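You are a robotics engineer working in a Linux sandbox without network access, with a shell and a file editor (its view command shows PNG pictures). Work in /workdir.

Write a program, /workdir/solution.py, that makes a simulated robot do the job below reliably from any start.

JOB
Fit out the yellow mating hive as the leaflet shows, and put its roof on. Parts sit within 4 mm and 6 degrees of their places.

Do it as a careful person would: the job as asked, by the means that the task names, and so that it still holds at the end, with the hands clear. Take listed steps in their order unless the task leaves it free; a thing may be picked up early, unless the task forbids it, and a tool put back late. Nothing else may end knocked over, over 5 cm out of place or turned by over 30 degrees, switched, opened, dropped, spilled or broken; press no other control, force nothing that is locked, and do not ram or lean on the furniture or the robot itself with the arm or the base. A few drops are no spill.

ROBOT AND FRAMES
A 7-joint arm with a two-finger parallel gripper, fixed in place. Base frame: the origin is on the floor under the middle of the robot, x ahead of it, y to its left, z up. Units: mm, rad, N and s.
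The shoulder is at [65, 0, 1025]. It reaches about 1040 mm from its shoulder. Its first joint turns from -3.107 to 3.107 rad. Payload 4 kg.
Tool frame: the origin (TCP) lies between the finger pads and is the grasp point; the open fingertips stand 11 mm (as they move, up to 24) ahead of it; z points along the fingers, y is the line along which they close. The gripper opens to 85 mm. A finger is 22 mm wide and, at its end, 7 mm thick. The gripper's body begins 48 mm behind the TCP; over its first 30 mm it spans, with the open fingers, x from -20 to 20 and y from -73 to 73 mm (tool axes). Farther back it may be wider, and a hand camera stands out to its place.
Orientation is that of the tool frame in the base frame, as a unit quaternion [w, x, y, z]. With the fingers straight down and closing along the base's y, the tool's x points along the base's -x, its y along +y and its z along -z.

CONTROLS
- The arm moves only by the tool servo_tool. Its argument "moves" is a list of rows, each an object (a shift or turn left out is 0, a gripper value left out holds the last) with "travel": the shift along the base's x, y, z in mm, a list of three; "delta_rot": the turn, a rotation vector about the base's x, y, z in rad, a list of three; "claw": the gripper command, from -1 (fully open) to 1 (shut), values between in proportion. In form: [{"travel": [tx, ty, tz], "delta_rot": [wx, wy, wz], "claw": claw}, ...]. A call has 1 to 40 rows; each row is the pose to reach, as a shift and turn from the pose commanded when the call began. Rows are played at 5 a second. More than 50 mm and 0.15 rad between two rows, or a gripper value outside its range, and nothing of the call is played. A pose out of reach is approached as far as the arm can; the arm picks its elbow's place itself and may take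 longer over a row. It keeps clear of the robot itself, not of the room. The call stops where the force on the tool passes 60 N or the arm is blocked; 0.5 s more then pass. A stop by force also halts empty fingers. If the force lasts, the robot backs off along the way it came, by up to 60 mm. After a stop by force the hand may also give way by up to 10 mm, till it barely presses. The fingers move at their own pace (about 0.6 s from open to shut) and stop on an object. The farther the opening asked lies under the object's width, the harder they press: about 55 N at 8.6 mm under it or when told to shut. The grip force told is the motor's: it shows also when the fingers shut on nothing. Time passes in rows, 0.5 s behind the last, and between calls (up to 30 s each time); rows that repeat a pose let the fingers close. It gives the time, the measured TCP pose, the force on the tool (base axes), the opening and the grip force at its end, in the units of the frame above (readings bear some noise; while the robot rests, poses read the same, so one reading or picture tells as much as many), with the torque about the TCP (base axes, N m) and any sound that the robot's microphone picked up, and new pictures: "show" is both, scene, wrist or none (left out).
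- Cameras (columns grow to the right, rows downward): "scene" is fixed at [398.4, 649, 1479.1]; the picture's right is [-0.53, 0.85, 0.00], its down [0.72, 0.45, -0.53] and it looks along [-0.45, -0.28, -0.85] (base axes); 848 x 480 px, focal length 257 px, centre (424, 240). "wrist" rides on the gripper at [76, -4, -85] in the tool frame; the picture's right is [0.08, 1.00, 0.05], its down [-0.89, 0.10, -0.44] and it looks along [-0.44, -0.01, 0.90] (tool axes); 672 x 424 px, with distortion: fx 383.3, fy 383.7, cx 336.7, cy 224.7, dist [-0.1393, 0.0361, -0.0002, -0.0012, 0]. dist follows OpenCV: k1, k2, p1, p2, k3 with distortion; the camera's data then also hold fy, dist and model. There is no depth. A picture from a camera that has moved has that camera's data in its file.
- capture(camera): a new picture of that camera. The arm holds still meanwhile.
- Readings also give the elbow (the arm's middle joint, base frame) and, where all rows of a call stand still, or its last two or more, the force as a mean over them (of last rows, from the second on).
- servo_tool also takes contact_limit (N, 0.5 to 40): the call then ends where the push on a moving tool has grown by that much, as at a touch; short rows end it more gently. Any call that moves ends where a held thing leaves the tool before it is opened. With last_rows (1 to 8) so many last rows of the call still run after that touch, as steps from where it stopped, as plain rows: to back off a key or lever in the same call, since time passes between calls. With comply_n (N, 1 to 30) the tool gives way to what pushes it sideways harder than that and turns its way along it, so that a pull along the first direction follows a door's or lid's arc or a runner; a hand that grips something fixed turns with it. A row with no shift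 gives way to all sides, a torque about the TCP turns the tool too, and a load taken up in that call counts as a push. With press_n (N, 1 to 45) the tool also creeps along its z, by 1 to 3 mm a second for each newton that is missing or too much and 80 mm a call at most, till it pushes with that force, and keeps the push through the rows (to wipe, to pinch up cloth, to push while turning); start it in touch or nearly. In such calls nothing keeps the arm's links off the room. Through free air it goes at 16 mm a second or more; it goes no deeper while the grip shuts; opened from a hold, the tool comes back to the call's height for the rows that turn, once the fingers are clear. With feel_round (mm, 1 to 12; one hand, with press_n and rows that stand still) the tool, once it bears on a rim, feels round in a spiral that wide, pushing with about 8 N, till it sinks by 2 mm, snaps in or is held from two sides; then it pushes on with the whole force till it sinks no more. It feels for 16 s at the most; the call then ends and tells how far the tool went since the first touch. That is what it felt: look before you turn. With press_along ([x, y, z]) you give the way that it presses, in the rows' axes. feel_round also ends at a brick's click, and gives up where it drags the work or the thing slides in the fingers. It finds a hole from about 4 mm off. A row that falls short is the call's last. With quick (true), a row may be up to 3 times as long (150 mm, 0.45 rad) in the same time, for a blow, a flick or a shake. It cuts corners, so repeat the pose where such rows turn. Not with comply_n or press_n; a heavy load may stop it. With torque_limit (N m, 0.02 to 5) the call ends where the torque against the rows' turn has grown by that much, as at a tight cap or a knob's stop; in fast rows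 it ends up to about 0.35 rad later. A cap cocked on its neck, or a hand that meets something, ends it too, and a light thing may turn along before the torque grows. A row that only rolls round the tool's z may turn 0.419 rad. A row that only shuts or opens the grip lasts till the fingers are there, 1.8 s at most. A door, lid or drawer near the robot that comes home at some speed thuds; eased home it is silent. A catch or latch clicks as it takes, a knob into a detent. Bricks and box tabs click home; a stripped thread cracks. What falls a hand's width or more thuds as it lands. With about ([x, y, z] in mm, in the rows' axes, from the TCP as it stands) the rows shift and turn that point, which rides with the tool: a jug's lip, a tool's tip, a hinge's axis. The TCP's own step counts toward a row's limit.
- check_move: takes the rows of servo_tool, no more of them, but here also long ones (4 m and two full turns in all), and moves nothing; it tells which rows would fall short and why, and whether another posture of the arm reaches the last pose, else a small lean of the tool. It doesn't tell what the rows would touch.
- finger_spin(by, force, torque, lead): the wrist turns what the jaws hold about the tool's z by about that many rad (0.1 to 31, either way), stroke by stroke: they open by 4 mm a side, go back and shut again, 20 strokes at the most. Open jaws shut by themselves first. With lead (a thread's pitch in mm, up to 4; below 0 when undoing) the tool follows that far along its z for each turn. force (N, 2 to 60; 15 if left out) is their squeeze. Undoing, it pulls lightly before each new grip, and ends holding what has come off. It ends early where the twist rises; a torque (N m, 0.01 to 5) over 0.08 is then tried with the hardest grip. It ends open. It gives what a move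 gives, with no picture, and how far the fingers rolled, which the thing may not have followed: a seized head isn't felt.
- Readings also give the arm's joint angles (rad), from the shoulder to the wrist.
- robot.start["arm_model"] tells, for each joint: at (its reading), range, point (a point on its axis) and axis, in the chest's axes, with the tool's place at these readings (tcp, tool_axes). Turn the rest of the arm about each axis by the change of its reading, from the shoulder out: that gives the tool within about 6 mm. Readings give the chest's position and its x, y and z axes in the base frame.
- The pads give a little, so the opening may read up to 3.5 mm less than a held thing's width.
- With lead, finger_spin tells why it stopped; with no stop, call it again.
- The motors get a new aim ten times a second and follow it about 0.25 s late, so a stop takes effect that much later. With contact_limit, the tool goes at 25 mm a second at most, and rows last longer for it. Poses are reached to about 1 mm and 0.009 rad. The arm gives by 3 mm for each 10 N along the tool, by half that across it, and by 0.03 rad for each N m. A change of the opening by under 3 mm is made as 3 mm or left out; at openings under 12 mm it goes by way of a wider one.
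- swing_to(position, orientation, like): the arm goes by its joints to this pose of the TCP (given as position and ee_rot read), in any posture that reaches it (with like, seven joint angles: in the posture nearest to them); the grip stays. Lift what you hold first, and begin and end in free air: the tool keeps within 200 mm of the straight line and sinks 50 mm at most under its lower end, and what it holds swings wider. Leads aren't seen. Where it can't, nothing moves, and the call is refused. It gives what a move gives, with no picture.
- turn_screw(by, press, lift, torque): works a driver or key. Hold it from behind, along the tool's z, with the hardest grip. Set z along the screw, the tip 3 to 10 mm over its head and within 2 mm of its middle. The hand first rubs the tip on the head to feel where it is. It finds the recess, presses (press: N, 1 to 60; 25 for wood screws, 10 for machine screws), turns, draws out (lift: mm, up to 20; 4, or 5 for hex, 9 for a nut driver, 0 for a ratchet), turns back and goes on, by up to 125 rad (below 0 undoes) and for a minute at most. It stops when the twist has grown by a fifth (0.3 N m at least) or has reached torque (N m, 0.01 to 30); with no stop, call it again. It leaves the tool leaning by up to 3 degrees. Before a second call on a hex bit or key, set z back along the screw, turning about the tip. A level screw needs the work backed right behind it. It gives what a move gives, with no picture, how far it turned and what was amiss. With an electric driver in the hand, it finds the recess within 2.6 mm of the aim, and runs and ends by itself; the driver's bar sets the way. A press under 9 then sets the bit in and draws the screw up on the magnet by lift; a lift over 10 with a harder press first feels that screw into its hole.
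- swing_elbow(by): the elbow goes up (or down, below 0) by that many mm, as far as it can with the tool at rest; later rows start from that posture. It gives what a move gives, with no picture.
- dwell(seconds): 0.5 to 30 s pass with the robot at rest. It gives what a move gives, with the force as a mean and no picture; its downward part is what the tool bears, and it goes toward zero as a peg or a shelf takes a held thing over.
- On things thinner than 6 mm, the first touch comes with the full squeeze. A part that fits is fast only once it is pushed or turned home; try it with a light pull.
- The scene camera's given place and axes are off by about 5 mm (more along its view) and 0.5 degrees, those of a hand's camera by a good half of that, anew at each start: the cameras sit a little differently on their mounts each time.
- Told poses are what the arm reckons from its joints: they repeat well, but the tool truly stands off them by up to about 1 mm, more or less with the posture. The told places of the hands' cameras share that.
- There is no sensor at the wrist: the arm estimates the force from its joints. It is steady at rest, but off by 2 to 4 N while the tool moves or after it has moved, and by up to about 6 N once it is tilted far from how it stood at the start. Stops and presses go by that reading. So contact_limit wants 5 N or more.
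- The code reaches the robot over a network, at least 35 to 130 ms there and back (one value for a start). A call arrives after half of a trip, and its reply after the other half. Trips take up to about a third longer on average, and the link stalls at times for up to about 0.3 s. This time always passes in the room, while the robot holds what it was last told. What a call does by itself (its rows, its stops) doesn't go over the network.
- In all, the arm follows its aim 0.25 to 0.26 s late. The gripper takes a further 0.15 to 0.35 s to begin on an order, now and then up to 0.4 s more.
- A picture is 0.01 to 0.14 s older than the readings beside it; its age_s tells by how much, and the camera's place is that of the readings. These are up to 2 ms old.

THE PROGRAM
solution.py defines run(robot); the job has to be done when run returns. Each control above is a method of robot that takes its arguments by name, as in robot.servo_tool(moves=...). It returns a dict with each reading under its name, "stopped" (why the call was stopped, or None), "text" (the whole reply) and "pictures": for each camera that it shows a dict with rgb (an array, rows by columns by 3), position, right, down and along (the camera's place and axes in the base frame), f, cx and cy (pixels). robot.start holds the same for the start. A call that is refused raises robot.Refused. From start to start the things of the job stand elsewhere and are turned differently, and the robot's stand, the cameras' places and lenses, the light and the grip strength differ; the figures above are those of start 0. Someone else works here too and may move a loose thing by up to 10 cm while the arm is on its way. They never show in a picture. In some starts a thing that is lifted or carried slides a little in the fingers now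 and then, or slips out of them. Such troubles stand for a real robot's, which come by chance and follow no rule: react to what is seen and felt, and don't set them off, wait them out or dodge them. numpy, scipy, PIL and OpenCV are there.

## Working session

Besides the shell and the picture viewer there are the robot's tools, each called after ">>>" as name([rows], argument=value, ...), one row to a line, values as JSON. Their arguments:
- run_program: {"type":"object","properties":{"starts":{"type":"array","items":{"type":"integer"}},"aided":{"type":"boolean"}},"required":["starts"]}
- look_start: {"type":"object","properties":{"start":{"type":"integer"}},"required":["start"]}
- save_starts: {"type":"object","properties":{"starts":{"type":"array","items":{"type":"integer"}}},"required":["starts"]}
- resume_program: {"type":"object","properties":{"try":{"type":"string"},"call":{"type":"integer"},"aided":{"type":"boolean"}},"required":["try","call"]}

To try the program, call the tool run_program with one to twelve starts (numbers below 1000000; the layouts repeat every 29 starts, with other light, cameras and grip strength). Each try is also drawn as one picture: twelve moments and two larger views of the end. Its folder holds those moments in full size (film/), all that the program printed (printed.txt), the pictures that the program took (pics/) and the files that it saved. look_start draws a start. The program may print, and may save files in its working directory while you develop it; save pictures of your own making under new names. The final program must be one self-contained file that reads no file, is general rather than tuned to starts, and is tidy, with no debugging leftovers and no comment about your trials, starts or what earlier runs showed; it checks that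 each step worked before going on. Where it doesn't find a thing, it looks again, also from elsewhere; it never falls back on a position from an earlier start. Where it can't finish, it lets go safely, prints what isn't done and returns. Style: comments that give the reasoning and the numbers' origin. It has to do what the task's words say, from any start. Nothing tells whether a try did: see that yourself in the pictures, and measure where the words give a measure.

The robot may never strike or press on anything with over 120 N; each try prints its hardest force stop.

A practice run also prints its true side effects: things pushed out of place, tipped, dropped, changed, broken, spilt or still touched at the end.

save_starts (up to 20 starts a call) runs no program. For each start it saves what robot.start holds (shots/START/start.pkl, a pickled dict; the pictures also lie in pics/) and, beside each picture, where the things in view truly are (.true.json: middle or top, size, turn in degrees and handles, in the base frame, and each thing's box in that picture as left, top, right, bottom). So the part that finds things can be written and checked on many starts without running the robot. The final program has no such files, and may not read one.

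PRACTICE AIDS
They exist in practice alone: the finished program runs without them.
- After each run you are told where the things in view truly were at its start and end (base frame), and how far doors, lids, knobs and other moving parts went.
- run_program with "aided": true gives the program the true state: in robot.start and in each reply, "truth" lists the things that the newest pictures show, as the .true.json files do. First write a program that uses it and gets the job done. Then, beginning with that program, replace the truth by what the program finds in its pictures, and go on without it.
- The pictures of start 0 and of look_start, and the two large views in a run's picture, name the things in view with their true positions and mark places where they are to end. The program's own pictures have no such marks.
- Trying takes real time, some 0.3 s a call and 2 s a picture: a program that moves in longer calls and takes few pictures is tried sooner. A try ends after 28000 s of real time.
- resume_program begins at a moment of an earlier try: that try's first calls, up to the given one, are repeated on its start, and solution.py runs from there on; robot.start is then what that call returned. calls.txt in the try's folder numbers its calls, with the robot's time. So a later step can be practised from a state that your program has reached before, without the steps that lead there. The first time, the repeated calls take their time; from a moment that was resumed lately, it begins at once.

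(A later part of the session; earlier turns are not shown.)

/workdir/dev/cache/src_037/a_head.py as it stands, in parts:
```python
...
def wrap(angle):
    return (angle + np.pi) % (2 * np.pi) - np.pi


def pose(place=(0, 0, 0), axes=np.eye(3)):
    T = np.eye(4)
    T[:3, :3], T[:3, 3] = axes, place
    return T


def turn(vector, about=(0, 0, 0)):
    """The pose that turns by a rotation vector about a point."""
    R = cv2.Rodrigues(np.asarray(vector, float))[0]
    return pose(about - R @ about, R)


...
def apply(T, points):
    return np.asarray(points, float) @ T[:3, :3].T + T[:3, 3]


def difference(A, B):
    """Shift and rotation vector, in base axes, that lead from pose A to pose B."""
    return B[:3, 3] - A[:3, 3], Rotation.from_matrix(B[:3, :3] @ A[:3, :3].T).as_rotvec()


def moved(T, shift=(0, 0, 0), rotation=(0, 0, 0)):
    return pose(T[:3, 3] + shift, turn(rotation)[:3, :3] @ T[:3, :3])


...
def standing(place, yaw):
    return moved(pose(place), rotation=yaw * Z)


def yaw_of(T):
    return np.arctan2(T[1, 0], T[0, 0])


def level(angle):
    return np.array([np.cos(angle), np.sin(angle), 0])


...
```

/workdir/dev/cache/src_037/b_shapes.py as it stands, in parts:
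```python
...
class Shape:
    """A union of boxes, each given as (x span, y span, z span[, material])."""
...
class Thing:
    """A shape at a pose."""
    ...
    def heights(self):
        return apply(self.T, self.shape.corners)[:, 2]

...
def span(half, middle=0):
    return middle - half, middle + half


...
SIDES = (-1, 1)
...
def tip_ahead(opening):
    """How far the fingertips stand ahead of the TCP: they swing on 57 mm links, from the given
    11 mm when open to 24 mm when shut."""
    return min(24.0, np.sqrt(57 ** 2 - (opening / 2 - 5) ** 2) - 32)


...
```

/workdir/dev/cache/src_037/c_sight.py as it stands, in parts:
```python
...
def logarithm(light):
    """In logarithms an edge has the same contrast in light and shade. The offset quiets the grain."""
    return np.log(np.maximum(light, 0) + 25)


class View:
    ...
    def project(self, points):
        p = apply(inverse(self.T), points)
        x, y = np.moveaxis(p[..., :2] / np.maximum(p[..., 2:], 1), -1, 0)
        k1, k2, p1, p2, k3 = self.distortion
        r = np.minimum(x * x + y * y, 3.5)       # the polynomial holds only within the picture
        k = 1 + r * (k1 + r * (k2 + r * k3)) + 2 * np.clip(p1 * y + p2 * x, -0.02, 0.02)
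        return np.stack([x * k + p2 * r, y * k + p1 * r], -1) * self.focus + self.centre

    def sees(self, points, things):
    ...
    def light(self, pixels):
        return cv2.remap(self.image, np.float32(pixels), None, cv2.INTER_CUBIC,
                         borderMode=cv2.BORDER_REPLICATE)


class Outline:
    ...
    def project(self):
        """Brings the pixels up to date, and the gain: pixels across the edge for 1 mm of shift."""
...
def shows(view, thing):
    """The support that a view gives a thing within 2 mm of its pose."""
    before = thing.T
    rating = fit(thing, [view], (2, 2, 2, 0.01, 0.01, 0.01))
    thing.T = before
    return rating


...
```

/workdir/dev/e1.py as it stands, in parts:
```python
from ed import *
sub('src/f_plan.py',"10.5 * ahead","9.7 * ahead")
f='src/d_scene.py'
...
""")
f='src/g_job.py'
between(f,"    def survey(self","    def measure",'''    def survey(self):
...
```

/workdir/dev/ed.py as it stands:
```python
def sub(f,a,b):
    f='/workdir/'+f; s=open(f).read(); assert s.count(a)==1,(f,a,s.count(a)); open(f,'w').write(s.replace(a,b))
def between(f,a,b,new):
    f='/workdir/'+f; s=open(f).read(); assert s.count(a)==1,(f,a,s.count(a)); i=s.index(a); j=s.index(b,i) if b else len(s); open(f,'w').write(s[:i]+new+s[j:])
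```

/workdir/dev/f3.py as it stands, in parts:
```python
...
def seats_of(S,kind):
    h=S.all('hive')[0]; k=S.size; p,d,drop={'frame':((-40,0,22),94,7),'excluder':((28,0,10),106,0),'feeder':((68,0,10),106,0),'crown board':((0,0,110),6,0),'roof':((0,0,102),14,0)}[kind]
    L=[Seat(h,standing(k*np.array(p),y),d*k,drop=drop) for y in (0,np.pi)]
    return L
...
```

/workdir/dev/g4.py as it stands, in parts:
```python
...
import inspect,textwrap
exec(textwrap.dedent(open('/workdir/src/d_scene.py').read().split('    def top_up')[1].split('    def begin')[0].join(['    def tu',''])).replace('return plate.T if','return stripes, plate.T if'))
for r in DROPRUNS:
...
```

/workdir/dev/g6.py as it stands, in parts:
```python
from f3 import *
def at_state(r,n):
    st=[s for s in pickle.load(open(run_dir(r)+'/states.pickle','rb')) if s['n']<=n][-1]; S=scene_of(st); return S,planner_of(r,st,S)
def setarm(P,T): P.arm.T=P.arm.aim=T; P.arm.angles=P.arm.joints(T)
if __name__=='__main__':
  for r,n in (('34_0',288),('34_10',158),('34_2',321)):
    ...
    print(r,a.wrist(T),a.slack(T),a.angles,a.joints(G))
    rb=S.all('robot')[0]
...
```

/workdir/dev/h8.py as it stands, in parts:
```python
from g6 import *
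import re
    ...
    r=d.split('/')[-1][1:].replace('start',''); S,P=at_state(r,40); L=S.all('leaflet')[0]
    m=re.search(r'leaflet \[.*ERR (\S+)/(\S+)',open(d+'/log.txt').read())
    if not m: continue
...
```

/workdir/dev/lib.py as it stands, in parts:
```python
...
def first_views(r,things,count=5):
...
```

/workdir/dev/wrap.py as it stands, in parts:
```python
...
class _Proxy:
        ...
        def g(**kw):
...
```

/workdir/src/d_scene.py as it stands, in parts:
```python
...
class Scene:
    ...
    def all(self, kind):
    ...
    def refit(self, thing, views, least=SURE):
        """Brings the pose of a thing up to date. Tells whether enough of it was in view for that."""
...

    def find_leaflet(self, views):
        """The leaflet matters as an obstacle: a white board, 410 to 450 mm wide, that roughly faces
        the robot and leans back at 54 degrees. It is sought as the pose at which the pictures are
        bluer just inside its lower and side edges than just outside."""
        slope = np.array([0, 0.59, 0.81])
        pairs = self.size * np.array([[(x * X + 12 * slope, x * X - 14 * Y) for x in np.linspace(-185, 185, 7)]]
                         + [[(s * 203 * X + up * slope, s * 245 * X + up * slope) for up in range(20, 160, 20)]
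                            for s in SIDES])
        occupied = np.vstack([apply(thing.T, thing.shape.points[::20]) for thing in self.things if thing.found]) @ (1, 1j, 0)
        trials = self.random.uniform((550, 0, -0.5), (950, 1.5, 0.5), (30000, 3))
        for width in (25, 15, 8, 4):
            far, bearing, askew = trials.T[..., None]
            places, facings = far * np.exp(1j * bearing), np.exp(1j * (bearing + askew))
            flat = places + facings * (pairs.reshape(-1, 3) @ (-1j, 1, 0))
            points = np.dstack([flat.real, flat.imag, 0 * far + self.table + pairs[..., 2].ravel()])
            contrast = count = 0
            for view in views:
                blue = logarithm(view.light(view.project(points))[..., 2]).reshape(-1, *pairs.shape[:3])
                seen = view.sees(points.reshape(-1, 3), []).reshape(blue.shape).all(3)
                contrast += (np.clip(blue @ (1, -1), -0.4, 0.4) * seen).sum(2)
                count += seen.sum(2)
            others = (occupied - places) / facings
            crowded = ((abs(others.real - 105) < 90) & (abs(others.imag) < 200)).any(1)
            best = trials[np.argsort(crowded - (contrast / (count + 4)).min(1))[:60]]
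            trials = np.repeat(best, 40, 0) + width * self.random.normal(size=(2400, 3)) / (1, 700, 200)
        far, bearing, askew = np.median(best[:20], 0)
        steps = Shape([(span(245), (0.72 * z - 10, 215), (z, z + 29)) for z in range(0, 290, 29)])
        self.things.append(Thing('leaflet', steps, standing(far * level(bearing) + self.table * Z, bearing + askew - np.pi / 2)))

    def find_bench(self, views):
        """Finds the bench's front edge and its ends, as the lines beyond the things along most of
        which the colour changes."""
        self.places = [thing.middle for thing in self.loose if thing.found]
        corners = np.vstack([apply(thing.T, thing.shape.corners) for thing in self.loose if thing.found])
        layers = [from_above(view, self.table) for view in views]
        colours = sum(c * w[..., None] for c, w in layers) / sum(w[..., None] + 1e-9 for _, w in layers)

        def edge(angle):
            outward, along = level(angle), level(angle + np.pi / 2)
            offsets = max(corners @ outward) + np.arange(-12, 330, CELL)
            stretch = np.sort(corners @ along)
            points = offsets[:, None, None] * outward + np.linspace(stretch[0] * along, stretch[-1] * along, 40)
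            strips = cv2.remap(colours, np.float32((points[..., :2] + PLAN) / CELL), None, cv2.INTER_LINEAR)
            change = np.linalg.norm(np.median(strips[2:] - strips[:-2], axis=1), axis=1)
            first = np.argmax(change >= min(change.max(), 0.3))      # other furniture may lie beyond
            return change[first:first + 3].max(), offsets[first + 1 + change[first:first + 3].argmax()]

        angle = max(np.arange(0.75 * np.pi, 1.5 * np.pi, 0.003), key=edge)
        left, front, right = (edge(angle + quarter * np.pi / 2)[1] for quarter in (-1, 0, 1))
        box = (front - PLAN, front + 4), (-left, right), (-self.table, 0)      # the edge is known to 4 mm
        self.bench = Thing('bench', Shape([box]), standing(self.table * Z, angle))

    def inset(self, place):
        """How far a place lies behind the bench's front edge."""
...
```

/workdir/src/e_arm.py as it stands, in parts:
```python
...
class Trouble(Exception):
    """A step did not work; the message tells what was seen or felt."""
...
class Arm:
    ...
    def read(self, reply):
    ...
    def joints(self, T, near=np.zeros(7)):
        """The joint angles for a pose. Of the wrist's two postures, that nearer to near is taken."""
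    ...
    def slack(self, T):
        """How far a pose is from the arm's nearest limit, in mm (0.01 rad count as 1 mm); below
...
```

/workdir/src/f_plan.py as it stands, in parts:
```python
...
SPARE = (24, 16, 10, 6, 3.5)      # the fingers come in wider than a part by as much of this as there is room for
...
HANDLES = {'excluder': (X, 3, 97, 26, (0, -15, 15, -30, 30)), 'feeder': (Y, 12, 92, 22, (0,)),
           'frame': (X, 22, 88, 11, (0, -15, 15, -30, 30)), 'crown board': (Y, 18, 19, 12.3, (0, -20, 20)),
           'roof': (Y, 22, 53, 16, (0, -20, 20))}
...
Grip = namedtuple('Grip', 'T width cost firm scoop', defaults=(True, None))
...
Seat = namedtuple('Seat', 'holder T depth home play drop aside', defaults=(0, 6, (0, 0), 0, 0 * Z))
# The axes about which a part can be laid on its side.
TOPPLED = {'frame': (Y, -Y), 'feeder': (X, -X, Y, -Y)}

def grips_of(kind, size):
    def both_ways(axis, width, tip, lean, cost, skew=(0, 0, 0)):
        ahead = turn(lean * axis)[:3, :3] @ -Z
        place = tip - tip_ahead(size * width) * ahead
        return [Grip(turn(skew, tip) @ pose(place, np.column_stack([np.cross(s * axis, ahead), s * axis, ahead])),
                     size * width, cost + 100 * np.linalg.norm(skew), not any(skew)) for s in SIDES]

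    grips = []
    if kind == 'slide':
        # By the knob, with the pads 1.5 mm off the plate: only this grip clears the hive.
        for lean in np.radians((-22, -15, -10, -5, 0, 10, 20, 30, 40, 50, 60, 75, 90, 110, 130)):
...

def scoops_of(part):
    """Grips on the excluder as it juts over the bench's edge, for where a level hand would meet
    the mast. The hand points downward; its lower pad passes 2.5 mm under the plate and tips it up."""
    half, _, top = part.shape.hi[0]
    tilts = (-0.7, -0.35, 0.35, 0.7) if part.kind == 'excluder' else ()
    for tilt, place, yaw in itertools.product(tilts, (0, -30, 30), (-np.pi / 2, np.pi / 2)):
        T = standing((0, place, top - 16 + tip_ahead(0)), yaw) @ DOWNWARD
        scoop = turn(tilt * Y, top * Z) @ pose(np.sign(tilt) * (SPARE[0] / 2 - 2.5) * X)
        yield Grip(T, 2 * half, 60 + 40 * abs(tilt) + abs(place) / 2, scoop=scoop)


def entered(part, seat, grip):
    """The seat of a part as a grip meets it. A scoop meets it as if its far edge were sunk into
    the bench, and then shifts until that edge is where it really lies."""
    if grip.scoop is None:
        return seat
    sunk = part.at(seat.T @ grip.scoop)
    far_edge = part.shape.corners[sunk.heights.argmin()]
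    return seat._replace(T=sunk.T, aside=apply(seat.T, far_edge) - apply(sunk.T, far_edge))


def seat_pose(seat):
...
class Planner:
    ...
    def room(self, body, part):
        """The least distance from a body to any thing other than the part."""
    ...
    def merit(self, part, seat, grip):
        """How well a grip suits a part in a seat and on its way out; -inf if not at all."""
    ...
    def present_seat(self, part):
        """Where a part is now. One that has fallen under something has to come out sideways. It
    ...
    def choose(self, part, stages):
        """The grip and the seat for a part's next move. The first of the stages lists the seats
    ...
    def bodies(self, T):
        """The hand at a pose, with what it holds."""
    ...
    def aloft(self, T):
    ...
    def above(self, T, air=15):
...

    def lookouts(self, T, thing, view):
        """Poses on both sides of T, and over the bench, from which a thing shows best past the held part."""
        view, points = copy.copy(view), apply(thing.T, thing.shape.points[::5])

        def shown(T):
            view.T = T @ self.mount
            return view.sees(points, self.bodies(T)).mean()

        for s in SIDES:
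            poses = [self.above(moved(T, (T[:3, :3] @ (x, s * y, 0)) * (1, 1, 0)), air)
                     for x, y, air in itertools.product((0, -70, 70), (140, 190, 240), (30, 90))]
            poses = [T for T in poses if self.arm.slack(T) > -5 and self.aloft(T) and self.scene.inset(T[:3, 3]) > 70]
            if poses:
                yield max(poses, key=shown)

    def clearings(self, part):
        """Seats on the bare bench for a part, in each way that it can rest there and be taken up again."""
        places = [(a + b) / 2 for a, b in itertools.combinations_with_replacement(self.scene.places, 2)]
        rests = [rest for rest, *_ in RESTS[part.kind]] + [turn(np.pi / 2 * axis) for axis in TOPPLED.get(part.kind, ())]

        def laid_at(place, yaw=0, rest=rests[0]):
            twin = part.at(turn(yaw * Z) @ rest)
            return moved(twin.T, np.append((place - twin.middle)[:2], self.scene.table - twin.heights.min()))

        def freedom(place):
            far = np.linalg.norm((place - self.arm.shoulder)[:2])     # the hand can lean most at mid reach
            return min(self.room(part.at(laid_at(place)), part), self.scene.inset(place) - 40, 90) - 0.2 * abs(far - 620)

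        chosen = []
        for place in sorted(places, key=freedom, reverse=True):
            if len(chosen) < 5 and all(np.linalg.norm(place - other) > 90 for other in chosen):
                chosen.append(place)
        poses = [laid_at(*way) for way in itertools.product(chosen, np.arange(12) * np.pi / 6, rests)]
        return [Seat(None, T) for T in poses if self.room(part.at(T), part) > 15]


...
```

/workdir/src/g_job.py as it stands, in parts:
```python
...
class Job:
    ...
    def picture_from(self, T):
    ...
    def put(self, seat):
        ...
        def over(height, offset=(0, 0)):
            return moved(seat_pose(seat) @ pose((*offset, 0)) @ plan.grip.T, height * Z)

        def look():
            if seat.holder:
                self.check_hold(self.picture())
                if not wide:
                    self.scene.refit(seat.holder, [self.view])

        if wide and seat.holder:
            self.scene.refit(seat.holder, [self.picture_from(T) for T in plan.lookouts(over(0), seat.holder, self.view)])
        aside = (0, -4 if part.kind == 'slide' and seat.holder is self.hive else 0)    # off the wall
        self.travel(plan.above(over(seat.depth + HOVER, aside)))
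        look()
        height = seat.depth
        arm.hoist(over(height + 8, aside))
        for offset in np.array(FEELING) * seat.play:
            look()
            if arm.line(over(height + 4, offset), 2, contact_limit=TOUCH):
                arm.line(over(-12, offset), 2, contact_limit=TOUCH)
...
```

```bash
cd /workdir/dev && export OMP_NUM_THREADS=1 && python - <<'E'
from ed import *
between('src/d_scene.py','''    def find_leaflet(self, views):''','''    def find_bench(''','''    def find_leaflet(self, views):
        """The leaflet matters as an obstacle: a white board, 420 mm wide give or take a tenth, that
        roughly faces the robot and leans back at 54 degrees. It is sought as the free place and the
        size at which the pictures are bluer just inside its lower and side edges than just outside."""
        slope = np.array([0, 0.59, 0.81])
        pairs = np.array([[(x * X + 12 * slope, x * X - 14 * Y) for x in np.linspace(-185, 185, 7)]]
                         + [[(s * 196 * X + up * slope, s * 226 * X + up * slope) for up in range(20, 160, 20)]
                            for s in SIDES])
        # Places on the bench are complex numbers here.
        occupied = np.vstack([apply(thing.T, thing.shape.points[::20]) for thing in self.things]) @ (1, 1j, 0)
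        least, most = (550, 0, -0.5, 0.9), (950, 1.5, 0.5, 1.1)
        trials = self.random.uniform(least, most, (40000, 4))
        for width in (25, 15, 8, 4, 0):
            far, bearing, askew, size = trials.T[..., None]
            places, facings = far * np.exp(1j * bearing), size * np.exp(1j * (bearing + askew))
            flat = places + facings * (pairs.reshape(-1, 3) @ (-1j, 1, 0))
            points = np.dstack([flat.real, flat.imag, self.table + size * pairs[..., 2].ravel()])
            contrast = count = 0
            for view in views:
                blue = logarithm(view.light(view.project(points))[..., 2]).reshape(-1, *pairs.shape[:3])
                seen = view.sees(points.reshape(-1, 3), []).reshape(blue.shape).all(3)
                contrast += (np.clip(blue @ (1, -1), -0.4, 0.4) * seen).sum(2)
                count += seen.sum(2)
            others = (occupied - places) / facings
            crowded = ((abs(others.real - 100) < 85) & (abs(others.imag) < 200)).any(1)
            best = trials[np.argsort(crowded - (contrast / (count + 4)).min(1))[:60]]
            trials = np.repeat(best, 50, 0) + width * self.random.normal(size=(3000, 4)) / (1, 700, 200, 400)
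            trials = np.clip(trials, least, most)
        far, bearing, askew, size = np.median(best[:20], 0)
        steps = Shape(size * np.array([(span(230), (0.72 * z - 10, 200), (z, z + 27)) for z in range(0, 270, 27)]))
        T = standing(far * level(bearing) + self.table * Z, bearing + askew - np.pi / 2)
        self.things.append(Thing('leaflet', steps, T))

''')
E
(python h8.py 0 > /tmp/o0 2>&1 &  python h8.py 1 > /tmp/o1 2>&1; wait); cat /tmp/o0 /tmp/o1; python - <<'E'
from g6 import *
o=[]
for d in sorted(glob.glob('/workdir/runs/03[578]_start*')):
    r=d.split('/')[-1][1:].replace('start',''); S,P=at_state(r,40); T=S.all('leaflet')[0].T; b=np.arctan2(T[1,3],T[0,3]); o.append((np.hypot(*T[:2,3]),b,wrap(yaw_of(T)+np.pi/2-b))) if r!='38_96' else 0
print(np.min(o,0),np.max(o,0))
E
```

```text
Traceback (most recent call last):
  File "/workdir/dev/h8.py", line 10, in <module>
    s=S.find_leaflet(V); L=S.all('leaflet')[0]; print(r,'%.0f/%.0f'%(np.linalg.norm((L.middle-true)[:2]),np.degrees(yaw_of(L.T))-yaw),s or '',end='; ')
  File "/workdir/src/d_scene.py", line 292, in find_leaflet
    blue = logarithm(view.light(view.project(points))[..., 2]).reshape(-1, *pairs.shape[:3])
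                     ~~~~~~~~~~^^^^^^^^^^^^^^^^^^^^^^
  File "/workdir/src/c_sight.py", line 48, in light
    return cv2.remap(self.image, np.float32(pixels), None, cv2.INTER_CUBIC,
           ~~~~~~~~~^^^^^^^^^^^^^^^^^^^^^^^^^^^^^^^^^^^^^^^^^^^^^^^^^^^^^^^
cv2.error: OpenCV(4.12.0) /io/opencv/modules/imgproc/src/imgwarp.cpp:1713: error: (-215:Assertion failed) dst.cols < SHRT_MAX && dst.rows < SHRT_MAX && src.cols < SHRT_MAX && src.rows < SHRT_MAX in function 'remap'

Traceback (most recent call last):
  File "/workdir/dev/h8.py", line 10, in <module>
    s=S.find_leaflet(V); L=S.all('leaflet')[0]; print(r,'%.0f/%.0f'%(np.linalg.norm((L.middle-true)[:2]),np.degrees(yaw_of(L.T))-yaw),s or '',end='; ')
  File "/workdir/src/d_scene.py", line 292, in find_leaflet
    blue = logarithm(view.light(view.project(points))[..., 2]).reshape(-1, *pairs.shape[:3])
                     ~~~~~~~~~~^^^^^^^^^^^^^^^^^^^^^^
  File "/workdir/src/c_sight.py", line 48, in light
    return cv2.remap(self.image, np.float32(pixels), None, cv2.INTER_CUBIC,
           ~~~~~~~~~^^^^^^^^^^^^^^^^^^^^^^^^^^^^^^^^^^^^^^^^^^^^^^^^^^^^^^^
cv2.error: OpenCV(4.12.0) /io/opencv/modules/imgproc/src/imgwarp.cpp:1713: error: (-215:Assertion failed) dst.cols < SHRT_MAX && dst.rows < SHRT_MAX && src.cols < SHRT_MAX && src.rows < SHRT_MAX in function 'remap'

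[674.81   0.3   -0.41] [879.35   1.12   0.16]
```

```bash
cd /workdir/dev && export OMP_NUM_THREADS=1 && sed -i 's/(40000, 4)/(30000, 4)/; s/(550, 0, -0.5, 0.9), (950, 1.5, 0.5, 1.1)/(550, 0, -0.55, 0.9), (950, 1.5, 0.55, 1.1)/' ../src/d_scene.py
(python h8.py 0 > /tmp/o0 2>&1 &  python h8.py 1 > /tmp/o1 2>&1; wait); cat /tmp/o0 /tmp/o1; ls x*.py; cat x9.py x8.py 2>/dev/null | head -30
```

```text
34_0 7/3 ; 34_10 5/1 ; 34_3 12/0 ; 34_6 10/1 ; 34_8 3/-1 ; 35_58 9/3 ; 35_72 3/-1 ; 35_74 1/2 ; 35_76 4/3 ; 35_78 3/3 ; 35_80 4/0 ; 37_76 5/2 ; 37_83 8/-2 ; 37_85 26/8 ; 37_87 6/3 ; 37_89 6/1 ; 37_91 9/-0 ; 38_100 7/-0 ; 38_102 2/-1 ; 38_104 9/0 ; 38_94 5/-1 ; 38_96 4/-0 ; 38_98 17/-0 ; 34_1 6/0 ; 34_2 4/3 ; 34_5 15/1 ; 34_7 5/-1 ; 34_9 5/-1 ; 35_68 0/1 ; 35_73 8/1 ; 35_75 5/-1 ; 35_77 4/1 ; 35_79 11/2 ; 35_81 16/-0 ; 37_82 7/2 ; 37_84 13/0 ; 37_86 16/0 ; 37_88 4/1 ; 37_90 6/1 ; 37_92 13/0 ; 38_101 1/-1 ; 38_103 1/2 ; 38_93 12/1 ; 38_95 11/-1 ; 38_97 7/1 ; 38_99 16/-1 ; x0.py
x1.py
x10.py
x2.py
x3.py
x4.py
x5.py
x6.py
x7.py
x8.py
x9.py
def tr(kind): return [[o[k] for k in ('centre', 'yaw', 'tilt')] for o in _truth[0] or [] if o['name'] == NAMES[kind]]
def _run(robot):
    job = Job(robot); job.measure(); S, plan, arm = job.scene, job.plan, job.arm; e = S.all('excluder')[0]; b = S.bench
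    C = [standing(apply(b.T, (b.shape.hi[0, 0] - x, y, 0)), arm.bearing(e.middle) + q) @ turn(0.15 * Y) for x in (130, 180, 230, 280) for y in range(-600, 500, 30) for q in (0, np.pi)]
    C.sort(key=lambda T: -min(plan.room(e.at(T), e), 130) + 0.2 * abs(np.linalg.norm((T[:3, 3] - arm.shoulder)[:2]) - 560))
    V = job.inspect(e, 0); grip, seat = plan.choose(e, [[Seat(None, T) for T in C[:4]]], []); job.take(e, grip, V); job.put(seat)
    for w, n, ro, d in ((44, 10, 0.8, 0), (66, 10, -0.8, 0), (66, 5, 0.8, 0), (66, 16, -0.8, 0), (66, 10, 0, 60)):
        job.seek(e); y0 = np.arctan2(e.T[1, 1], e.T[0, 1]); L('STATE', tr('excluder'), e.middle, np.degrees(y0))
        T0 = max((standing(e.middle, y0 + s * np.pi / 2) @ DOWNWARD @ pose(-tip_ahead(w) * Z) for s in SIDES), key=lambda T: -abs(arm.joints(T)[6]))
        arm.grip(w); job.travel(moved(T0, 10 * Z)); arm.line(moved(T0, -9 * Z), 1, contact_limit=6)
        arm.read(robot.servo_tool(moves=[{'travel': (d * s * b.T[:3, 0]).tolist(), 'delta_rot': [0, 0, ro * s]} for s in [0, 0, 0, *np.linspace(0, 1, 14)]], press_n=n)); arm.aim = arm.T; job.picture(); L('STATE drag', w, n, np.degrees(ro), d * b.T[:3, 0], tr('excluder'), arm.reply['force'], arm.T[:3, 3] - T0[:3, 3])
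        arm.move(moved(arm.aim, 15 * Z)); job.rise()
def tr(kind): return [[o[k] for k in ('centre', 'yaw', 'tilt')] for o in _truth[0] or [] if o['name'] == NAMES[kind]]
def _run(robot):
    job = Job(robot); job.measure(); S, plan, arm = job.scene, job.plan, job.arm; e = S.all('excluder')[0]; b = S.all('stand')[0]
    n = min((s * b.T[:3, 1] for s in SIDES), key=lambda n: n[1]); yaw = np.arctan2(n[1], n[0]); foot = b.T[:3, 3] + n * 69.5 * S.size
    seats = [Seat(None, standing(foot + 24 * n, yaw) @ turn(0.12 * Y) @ turn(q * Z)) for q in (0, np.pi)]
    V = job.inspect(e, 0); grip, seat = plan.choose(e, [seats], []); job.take(e, grip, V); job.put(seat); job.picture()
    def look():
        job.picture_from(plan.above(standing(e.middle, yaw + np.pi) @ DOWNWARD, 20)); c = tr('excluder')[0][0]
        e.T = standing((*c[:2], S.table + 1.5), yaw) @ turn(np.pi / 2 * Y) @ turn(np.pi * Z) @ pose(-e.shape.middle); S.refit(b, [job.view]); L('STATE', tr('excluder'), tr('stand'))
    for name, w, yy, tilt, lean in (('outer', 34, 24, -0.03, 0), ('inner', 34, -17, 0.15, 0), ('outerlean', 34, 24, -0.03, 0.35)):
        look(); g = e.gap(b); F = standing(e.middle * (1, 1, 0) + S.table * Z + 48.5 * S.size * n, yaw)
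        T0 = F @ turn(tilt * Y) @ turn(lean * X) @ turn(-np.pi / 2 * Z) @ DOWNWARD; T0 = T0 @ pose((PAD * np.sign(round(T0[2, 0], 2)), yy * np.sign(T0[:3, 1] @ n), -tip_ahead(w)))
        arm.grip(w); first = moved(T0, 8 * n); job.travel(moved(first, 8 * Z)); arm.line(moved(first, -9 * Z), 1, contact_limit=6)
        r = robot.dwell(seconds=1); dz = r['position'][2] - first[2, 3]; L('STATE', name, 'touch %.2f' % dz, r['force']); T0 = moved(T0, (dz + 0.8) * Z)
        arm.move(moved(T0, 8 * n)); arm.move(moved(T0, -(g + 3) * n), 2); job.picture(); L('STATE pushed', tr('excluder'), tr('stand'), arm.reply['force'], arm.T[2, 3] - T0[2, 3])
        arm.move(moved(T0, -(g + 9) * n + 12 * Z), 0.7); job.picture(); L('STATE lifted', tr('excluder'), tr('stand'), arm.reply['force']); arm.move(moved(arm.aim, 15 * n))
    look(); arm.grip(0); T0 = standing(e.middle + 25.5 * Z, yaw + np.pi) @ DOWNWARD; job.travel(moved(T0, 8 * Z)); arm.line(moved(T0, -9 * Z), 1, contact_limit=6)
    for d, ro in ((25 * n, 0), (40 * np.cross(Z, n), 0), (-40 * np.cross(Z, n), 0.3)):
```

```bash
cd /workdir/dev && export OMP_NUM_THREADS=1 && python - <<'E'
from ed import *
between('src/f_plan.py','''def scoops_of(part):''','''def entered(''','''def scoops_of(part):
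    """Grips on an edge of a plate that stands off the bench or juts over it, for where a level hand
    has no room. The hand points downward; its lower pad passes 2.5 mm under the edge and tips it up."""
    lo, hi = part.shape.lo[0], part.shape.hi[0]
    normal, *axes = np.eye(3)[np.argsort(hi - lo)]
    tilts = (-0.7, -0.35, 0.35, 0.7) if part.kind in ('excluder', 'crown board') else ()
    for tilt, axis, end, place, s in itertools.product(tilts, axes, SIDES, (0, -0.27, 0.27), SIDES):
        ahead, along = end * axis, np.cross(normal, end * axis)
        edge = (lo + hi) / 2 + (hi - lo) * (place * along - ahead / 2)
        T = pose(edge + (16 - tip_ahead(0)) * ahead, np.column_stack([s * along, s * normal, ahead]))
        scoop = turn(tilt * along, edge) @ pose(np.sign(tilt) * (SPARE[0] / 2 - 2.5) * normal)
        yield Grip(T, (hi - lo) @ normal, 60 + 40 * abs(tilt) + 55 * abs(place), scoop=scoop)


''')
between('src/f_plan.py','''# The axes about which a part can be laid''','''

def grips_of''','''# Turns, either way, with which a part can be set down on its way to being righted. The roof stands
# on a wall and its eaves; the crown board is let go as low as the hand can get, and settles flat.
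TOPPLED = {'frame': [np.pi / 2 * Y], 'feeder': [np.pi / 2 * X, np.pi / 2 * Y],
           'crown board': [0.45 * X, 0.3 * Y], 'roof': [1.483 * X, 1.483 * Y]}
''')
sub('src/f_plan.py','''[turn(np.pi / 2 * axis) for axis in TOPPLED.get(part.kind, ())]''','''[turn(s * tip) for tip in TOPPLED.get(part.kind, ()) for s in SIDES]''')
between('src/f_plan.py','''    def lookouts(''','''    def clearings(''','''    def lookout(self, goal, thing, view):
        """A pose over the bench, and little out of the way to a goal, from which a thing shows past
        the held part."""
        view, points = copy.copy(view), apply(thing.T, thing.shape.points[::9])

        def worth(T):
            view.T = T @ self.mount
            way = np.linalg.norm([difference(self.arm.aim, T), difference(T, goal)], axis=2).sum(0) @ (1, 60)
            return min(view.sees(points, self.bodies(T)).mean(), 0.4) - way / 1500

        turned = [moved(goal, rotation=spin * Z) for spin in np.arange(12) * np.pi / 6]
        poses = [self.above(moved(T, (T[:3, :3] @ (x, s * y, 0)) * (1, 1, 0)), 20)
                 for T, s, x, y in itertools.product(turned, SIDES, (0, -70, 70), (150, 200, 250))]
        for T in sorted(poses, key=worth, reverse=True):
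            if self.arm.slack(T) > -5 and self.aloft(T) and self.scene.inset(T[:3, 3]) > 70:
                return T
        raise Trouble(f'no viewpoint of the {thing.kind} is in reach')

''')
sub('src/g_job.py','''        if wide and seat.holder:
            self.scene.refit(seat.holder, [self.picture_from(T) for T in plan.lookouts(over(0), seat.holder, self.view)])
''','''        if wide and seat.holder:      # a last look on the way, as someone may have moved the hive
            if shows(self.picture_from(plan.lookout(over(0), seat.holder, self.view)), seat.holder) < 0.45:
                self.scene.refit(seat.holder, [self.view])
''')
E
cat > h9.py <<'E'
from g6 import *
S,P=at_state('38_104',395); t=S.all('crown board')[0]; fin=seats_of(S,'crown board'); print(t.heights[:8]-S.table)
for _ in range(3):
    t0=time.time(); g,seat=P.choose(t,[fin]+2*[P.clearings(t)]); print(g and (g.T[:3,3],g.cost,P.merit(t,entered(t,P.present_seat(t),g),g),P.merit(t,seat,g),seat.T[2,2]),time.time()-t0)
    if not g or seat.holder: break
    t.T=seat.T
for d in sorted(glob.glob('/workdir/runs/038_start*')):
  r=d.split('/')[-1][1:].replace('start',''); out=[]
  for kind in ('crown board','roof'):
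    txt=open(d+'/log.txt').read()
    if 'TAKE '+kind not in txt: continue
    n=int([l for l in txt.split('TAKE '+kind)[0].split('\n') if l.startswith('   #')][-1].split()[0][1:])
    S,P=at_state(r,n); t=S.all(kind)[0]; h=S.all('hive')[0]; g,seat=P.choose(t,[seats_of(S,kind)]); P.held,P.grip=t,g; P.arm.opening=g.width; setarm(P,P.above(t.T@g.T)); v=first_views(r,S.things,1)[0]; G=seat_pose(seat)@g.T
    t0=time.time(); T=P.lookout(G,h,v); v.T=T@P.mount
    out.append('%.2f d%.0f+%.0f/%.0f r%.1f+%.1f %.1fs'%(v.sees(apply(h.T,h.shape.points),P.bodies(T)).mean(),*[np.linalg.norm(difference(a,b)[0][:2]) for a,b in ((P.arm.T,T),(T,G),(P.arm.T,G))],*[abs(P.arm.joints(a)-P.arm.joints(b)).max() for a,b in ((P.arm.T,T),(T,G))],time.time()-t0))
  print(r,*out,sep=' | ')
E
python h9.py
```

```text
[40.27 35.76 11.89  7.38 45.46 40.94 17.07 12.56]
(array([ 53.5 , -67.53,   2.33]), 88.85, np.float64(2.3122293350621987), np.float64(14.694606144686205), np.float64(0.9004471023526769)) 1.7976977825164795
(array([ 0.  ,  0.  , 30.23]), np.float64(0.0), np.float64(123.60985563327439), np.float64(117.43593111380828), np.float64(1.0)) 0.5711560249328613
38_100 | 0.50 d111+212/322 r0.8+0.5 0.1s | 0.45 d197+212/402 r2.1+0.9 0.2s
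38_101 | 0.48 d136+166/301 r0.3+0.8 0.2s | 0.45 d108+200/304 r1.4+0.4 0.2s
38_102 | 0.42 d144+212/352 r0.3+0.9 0.2s | 0.45 d184+166/334 r1.1+0.8 0.3s
38_103 | 0.46 d184+212/359 r0.6+0.8 0.3s | 0.44 d41+200/209 r0.3+1.3 0.4s
38_104 | 0.53 d75+212/286 r0.9+0.6 0.1s
38_93 | 0.59 d139+260/398 r0.6+1.7 0.4s | 0.56 d63+212/274 r0.4+1.9 0.4s
38_94 | 0.38 d106+166/243 r1.4+4.9 0.2s | 0.61 d90+259/346 r0.8+1.8 0.2s
38_95 | 0.63 d180+150/328 r3.8+0.7 0.3s | 0.55 d68+212/280 r0.9+4.4 0.3s
38_96
38_97 | 0.41 d119+212/317 r0.3+0.9 0.2s | 0.48 d186+166/338 r0.7+0.5 0.2s
38_98 | 0.62 d118+166/267 r1.2+0.5 0.1s | 0.51 d73+150/218 r0.4+0.7 0.2s
38_99 | 0.72 d140+212/351 r0.3+2.3 0.4s | 0.74 d122+250/372 r0.3+1.3 0.4s
```

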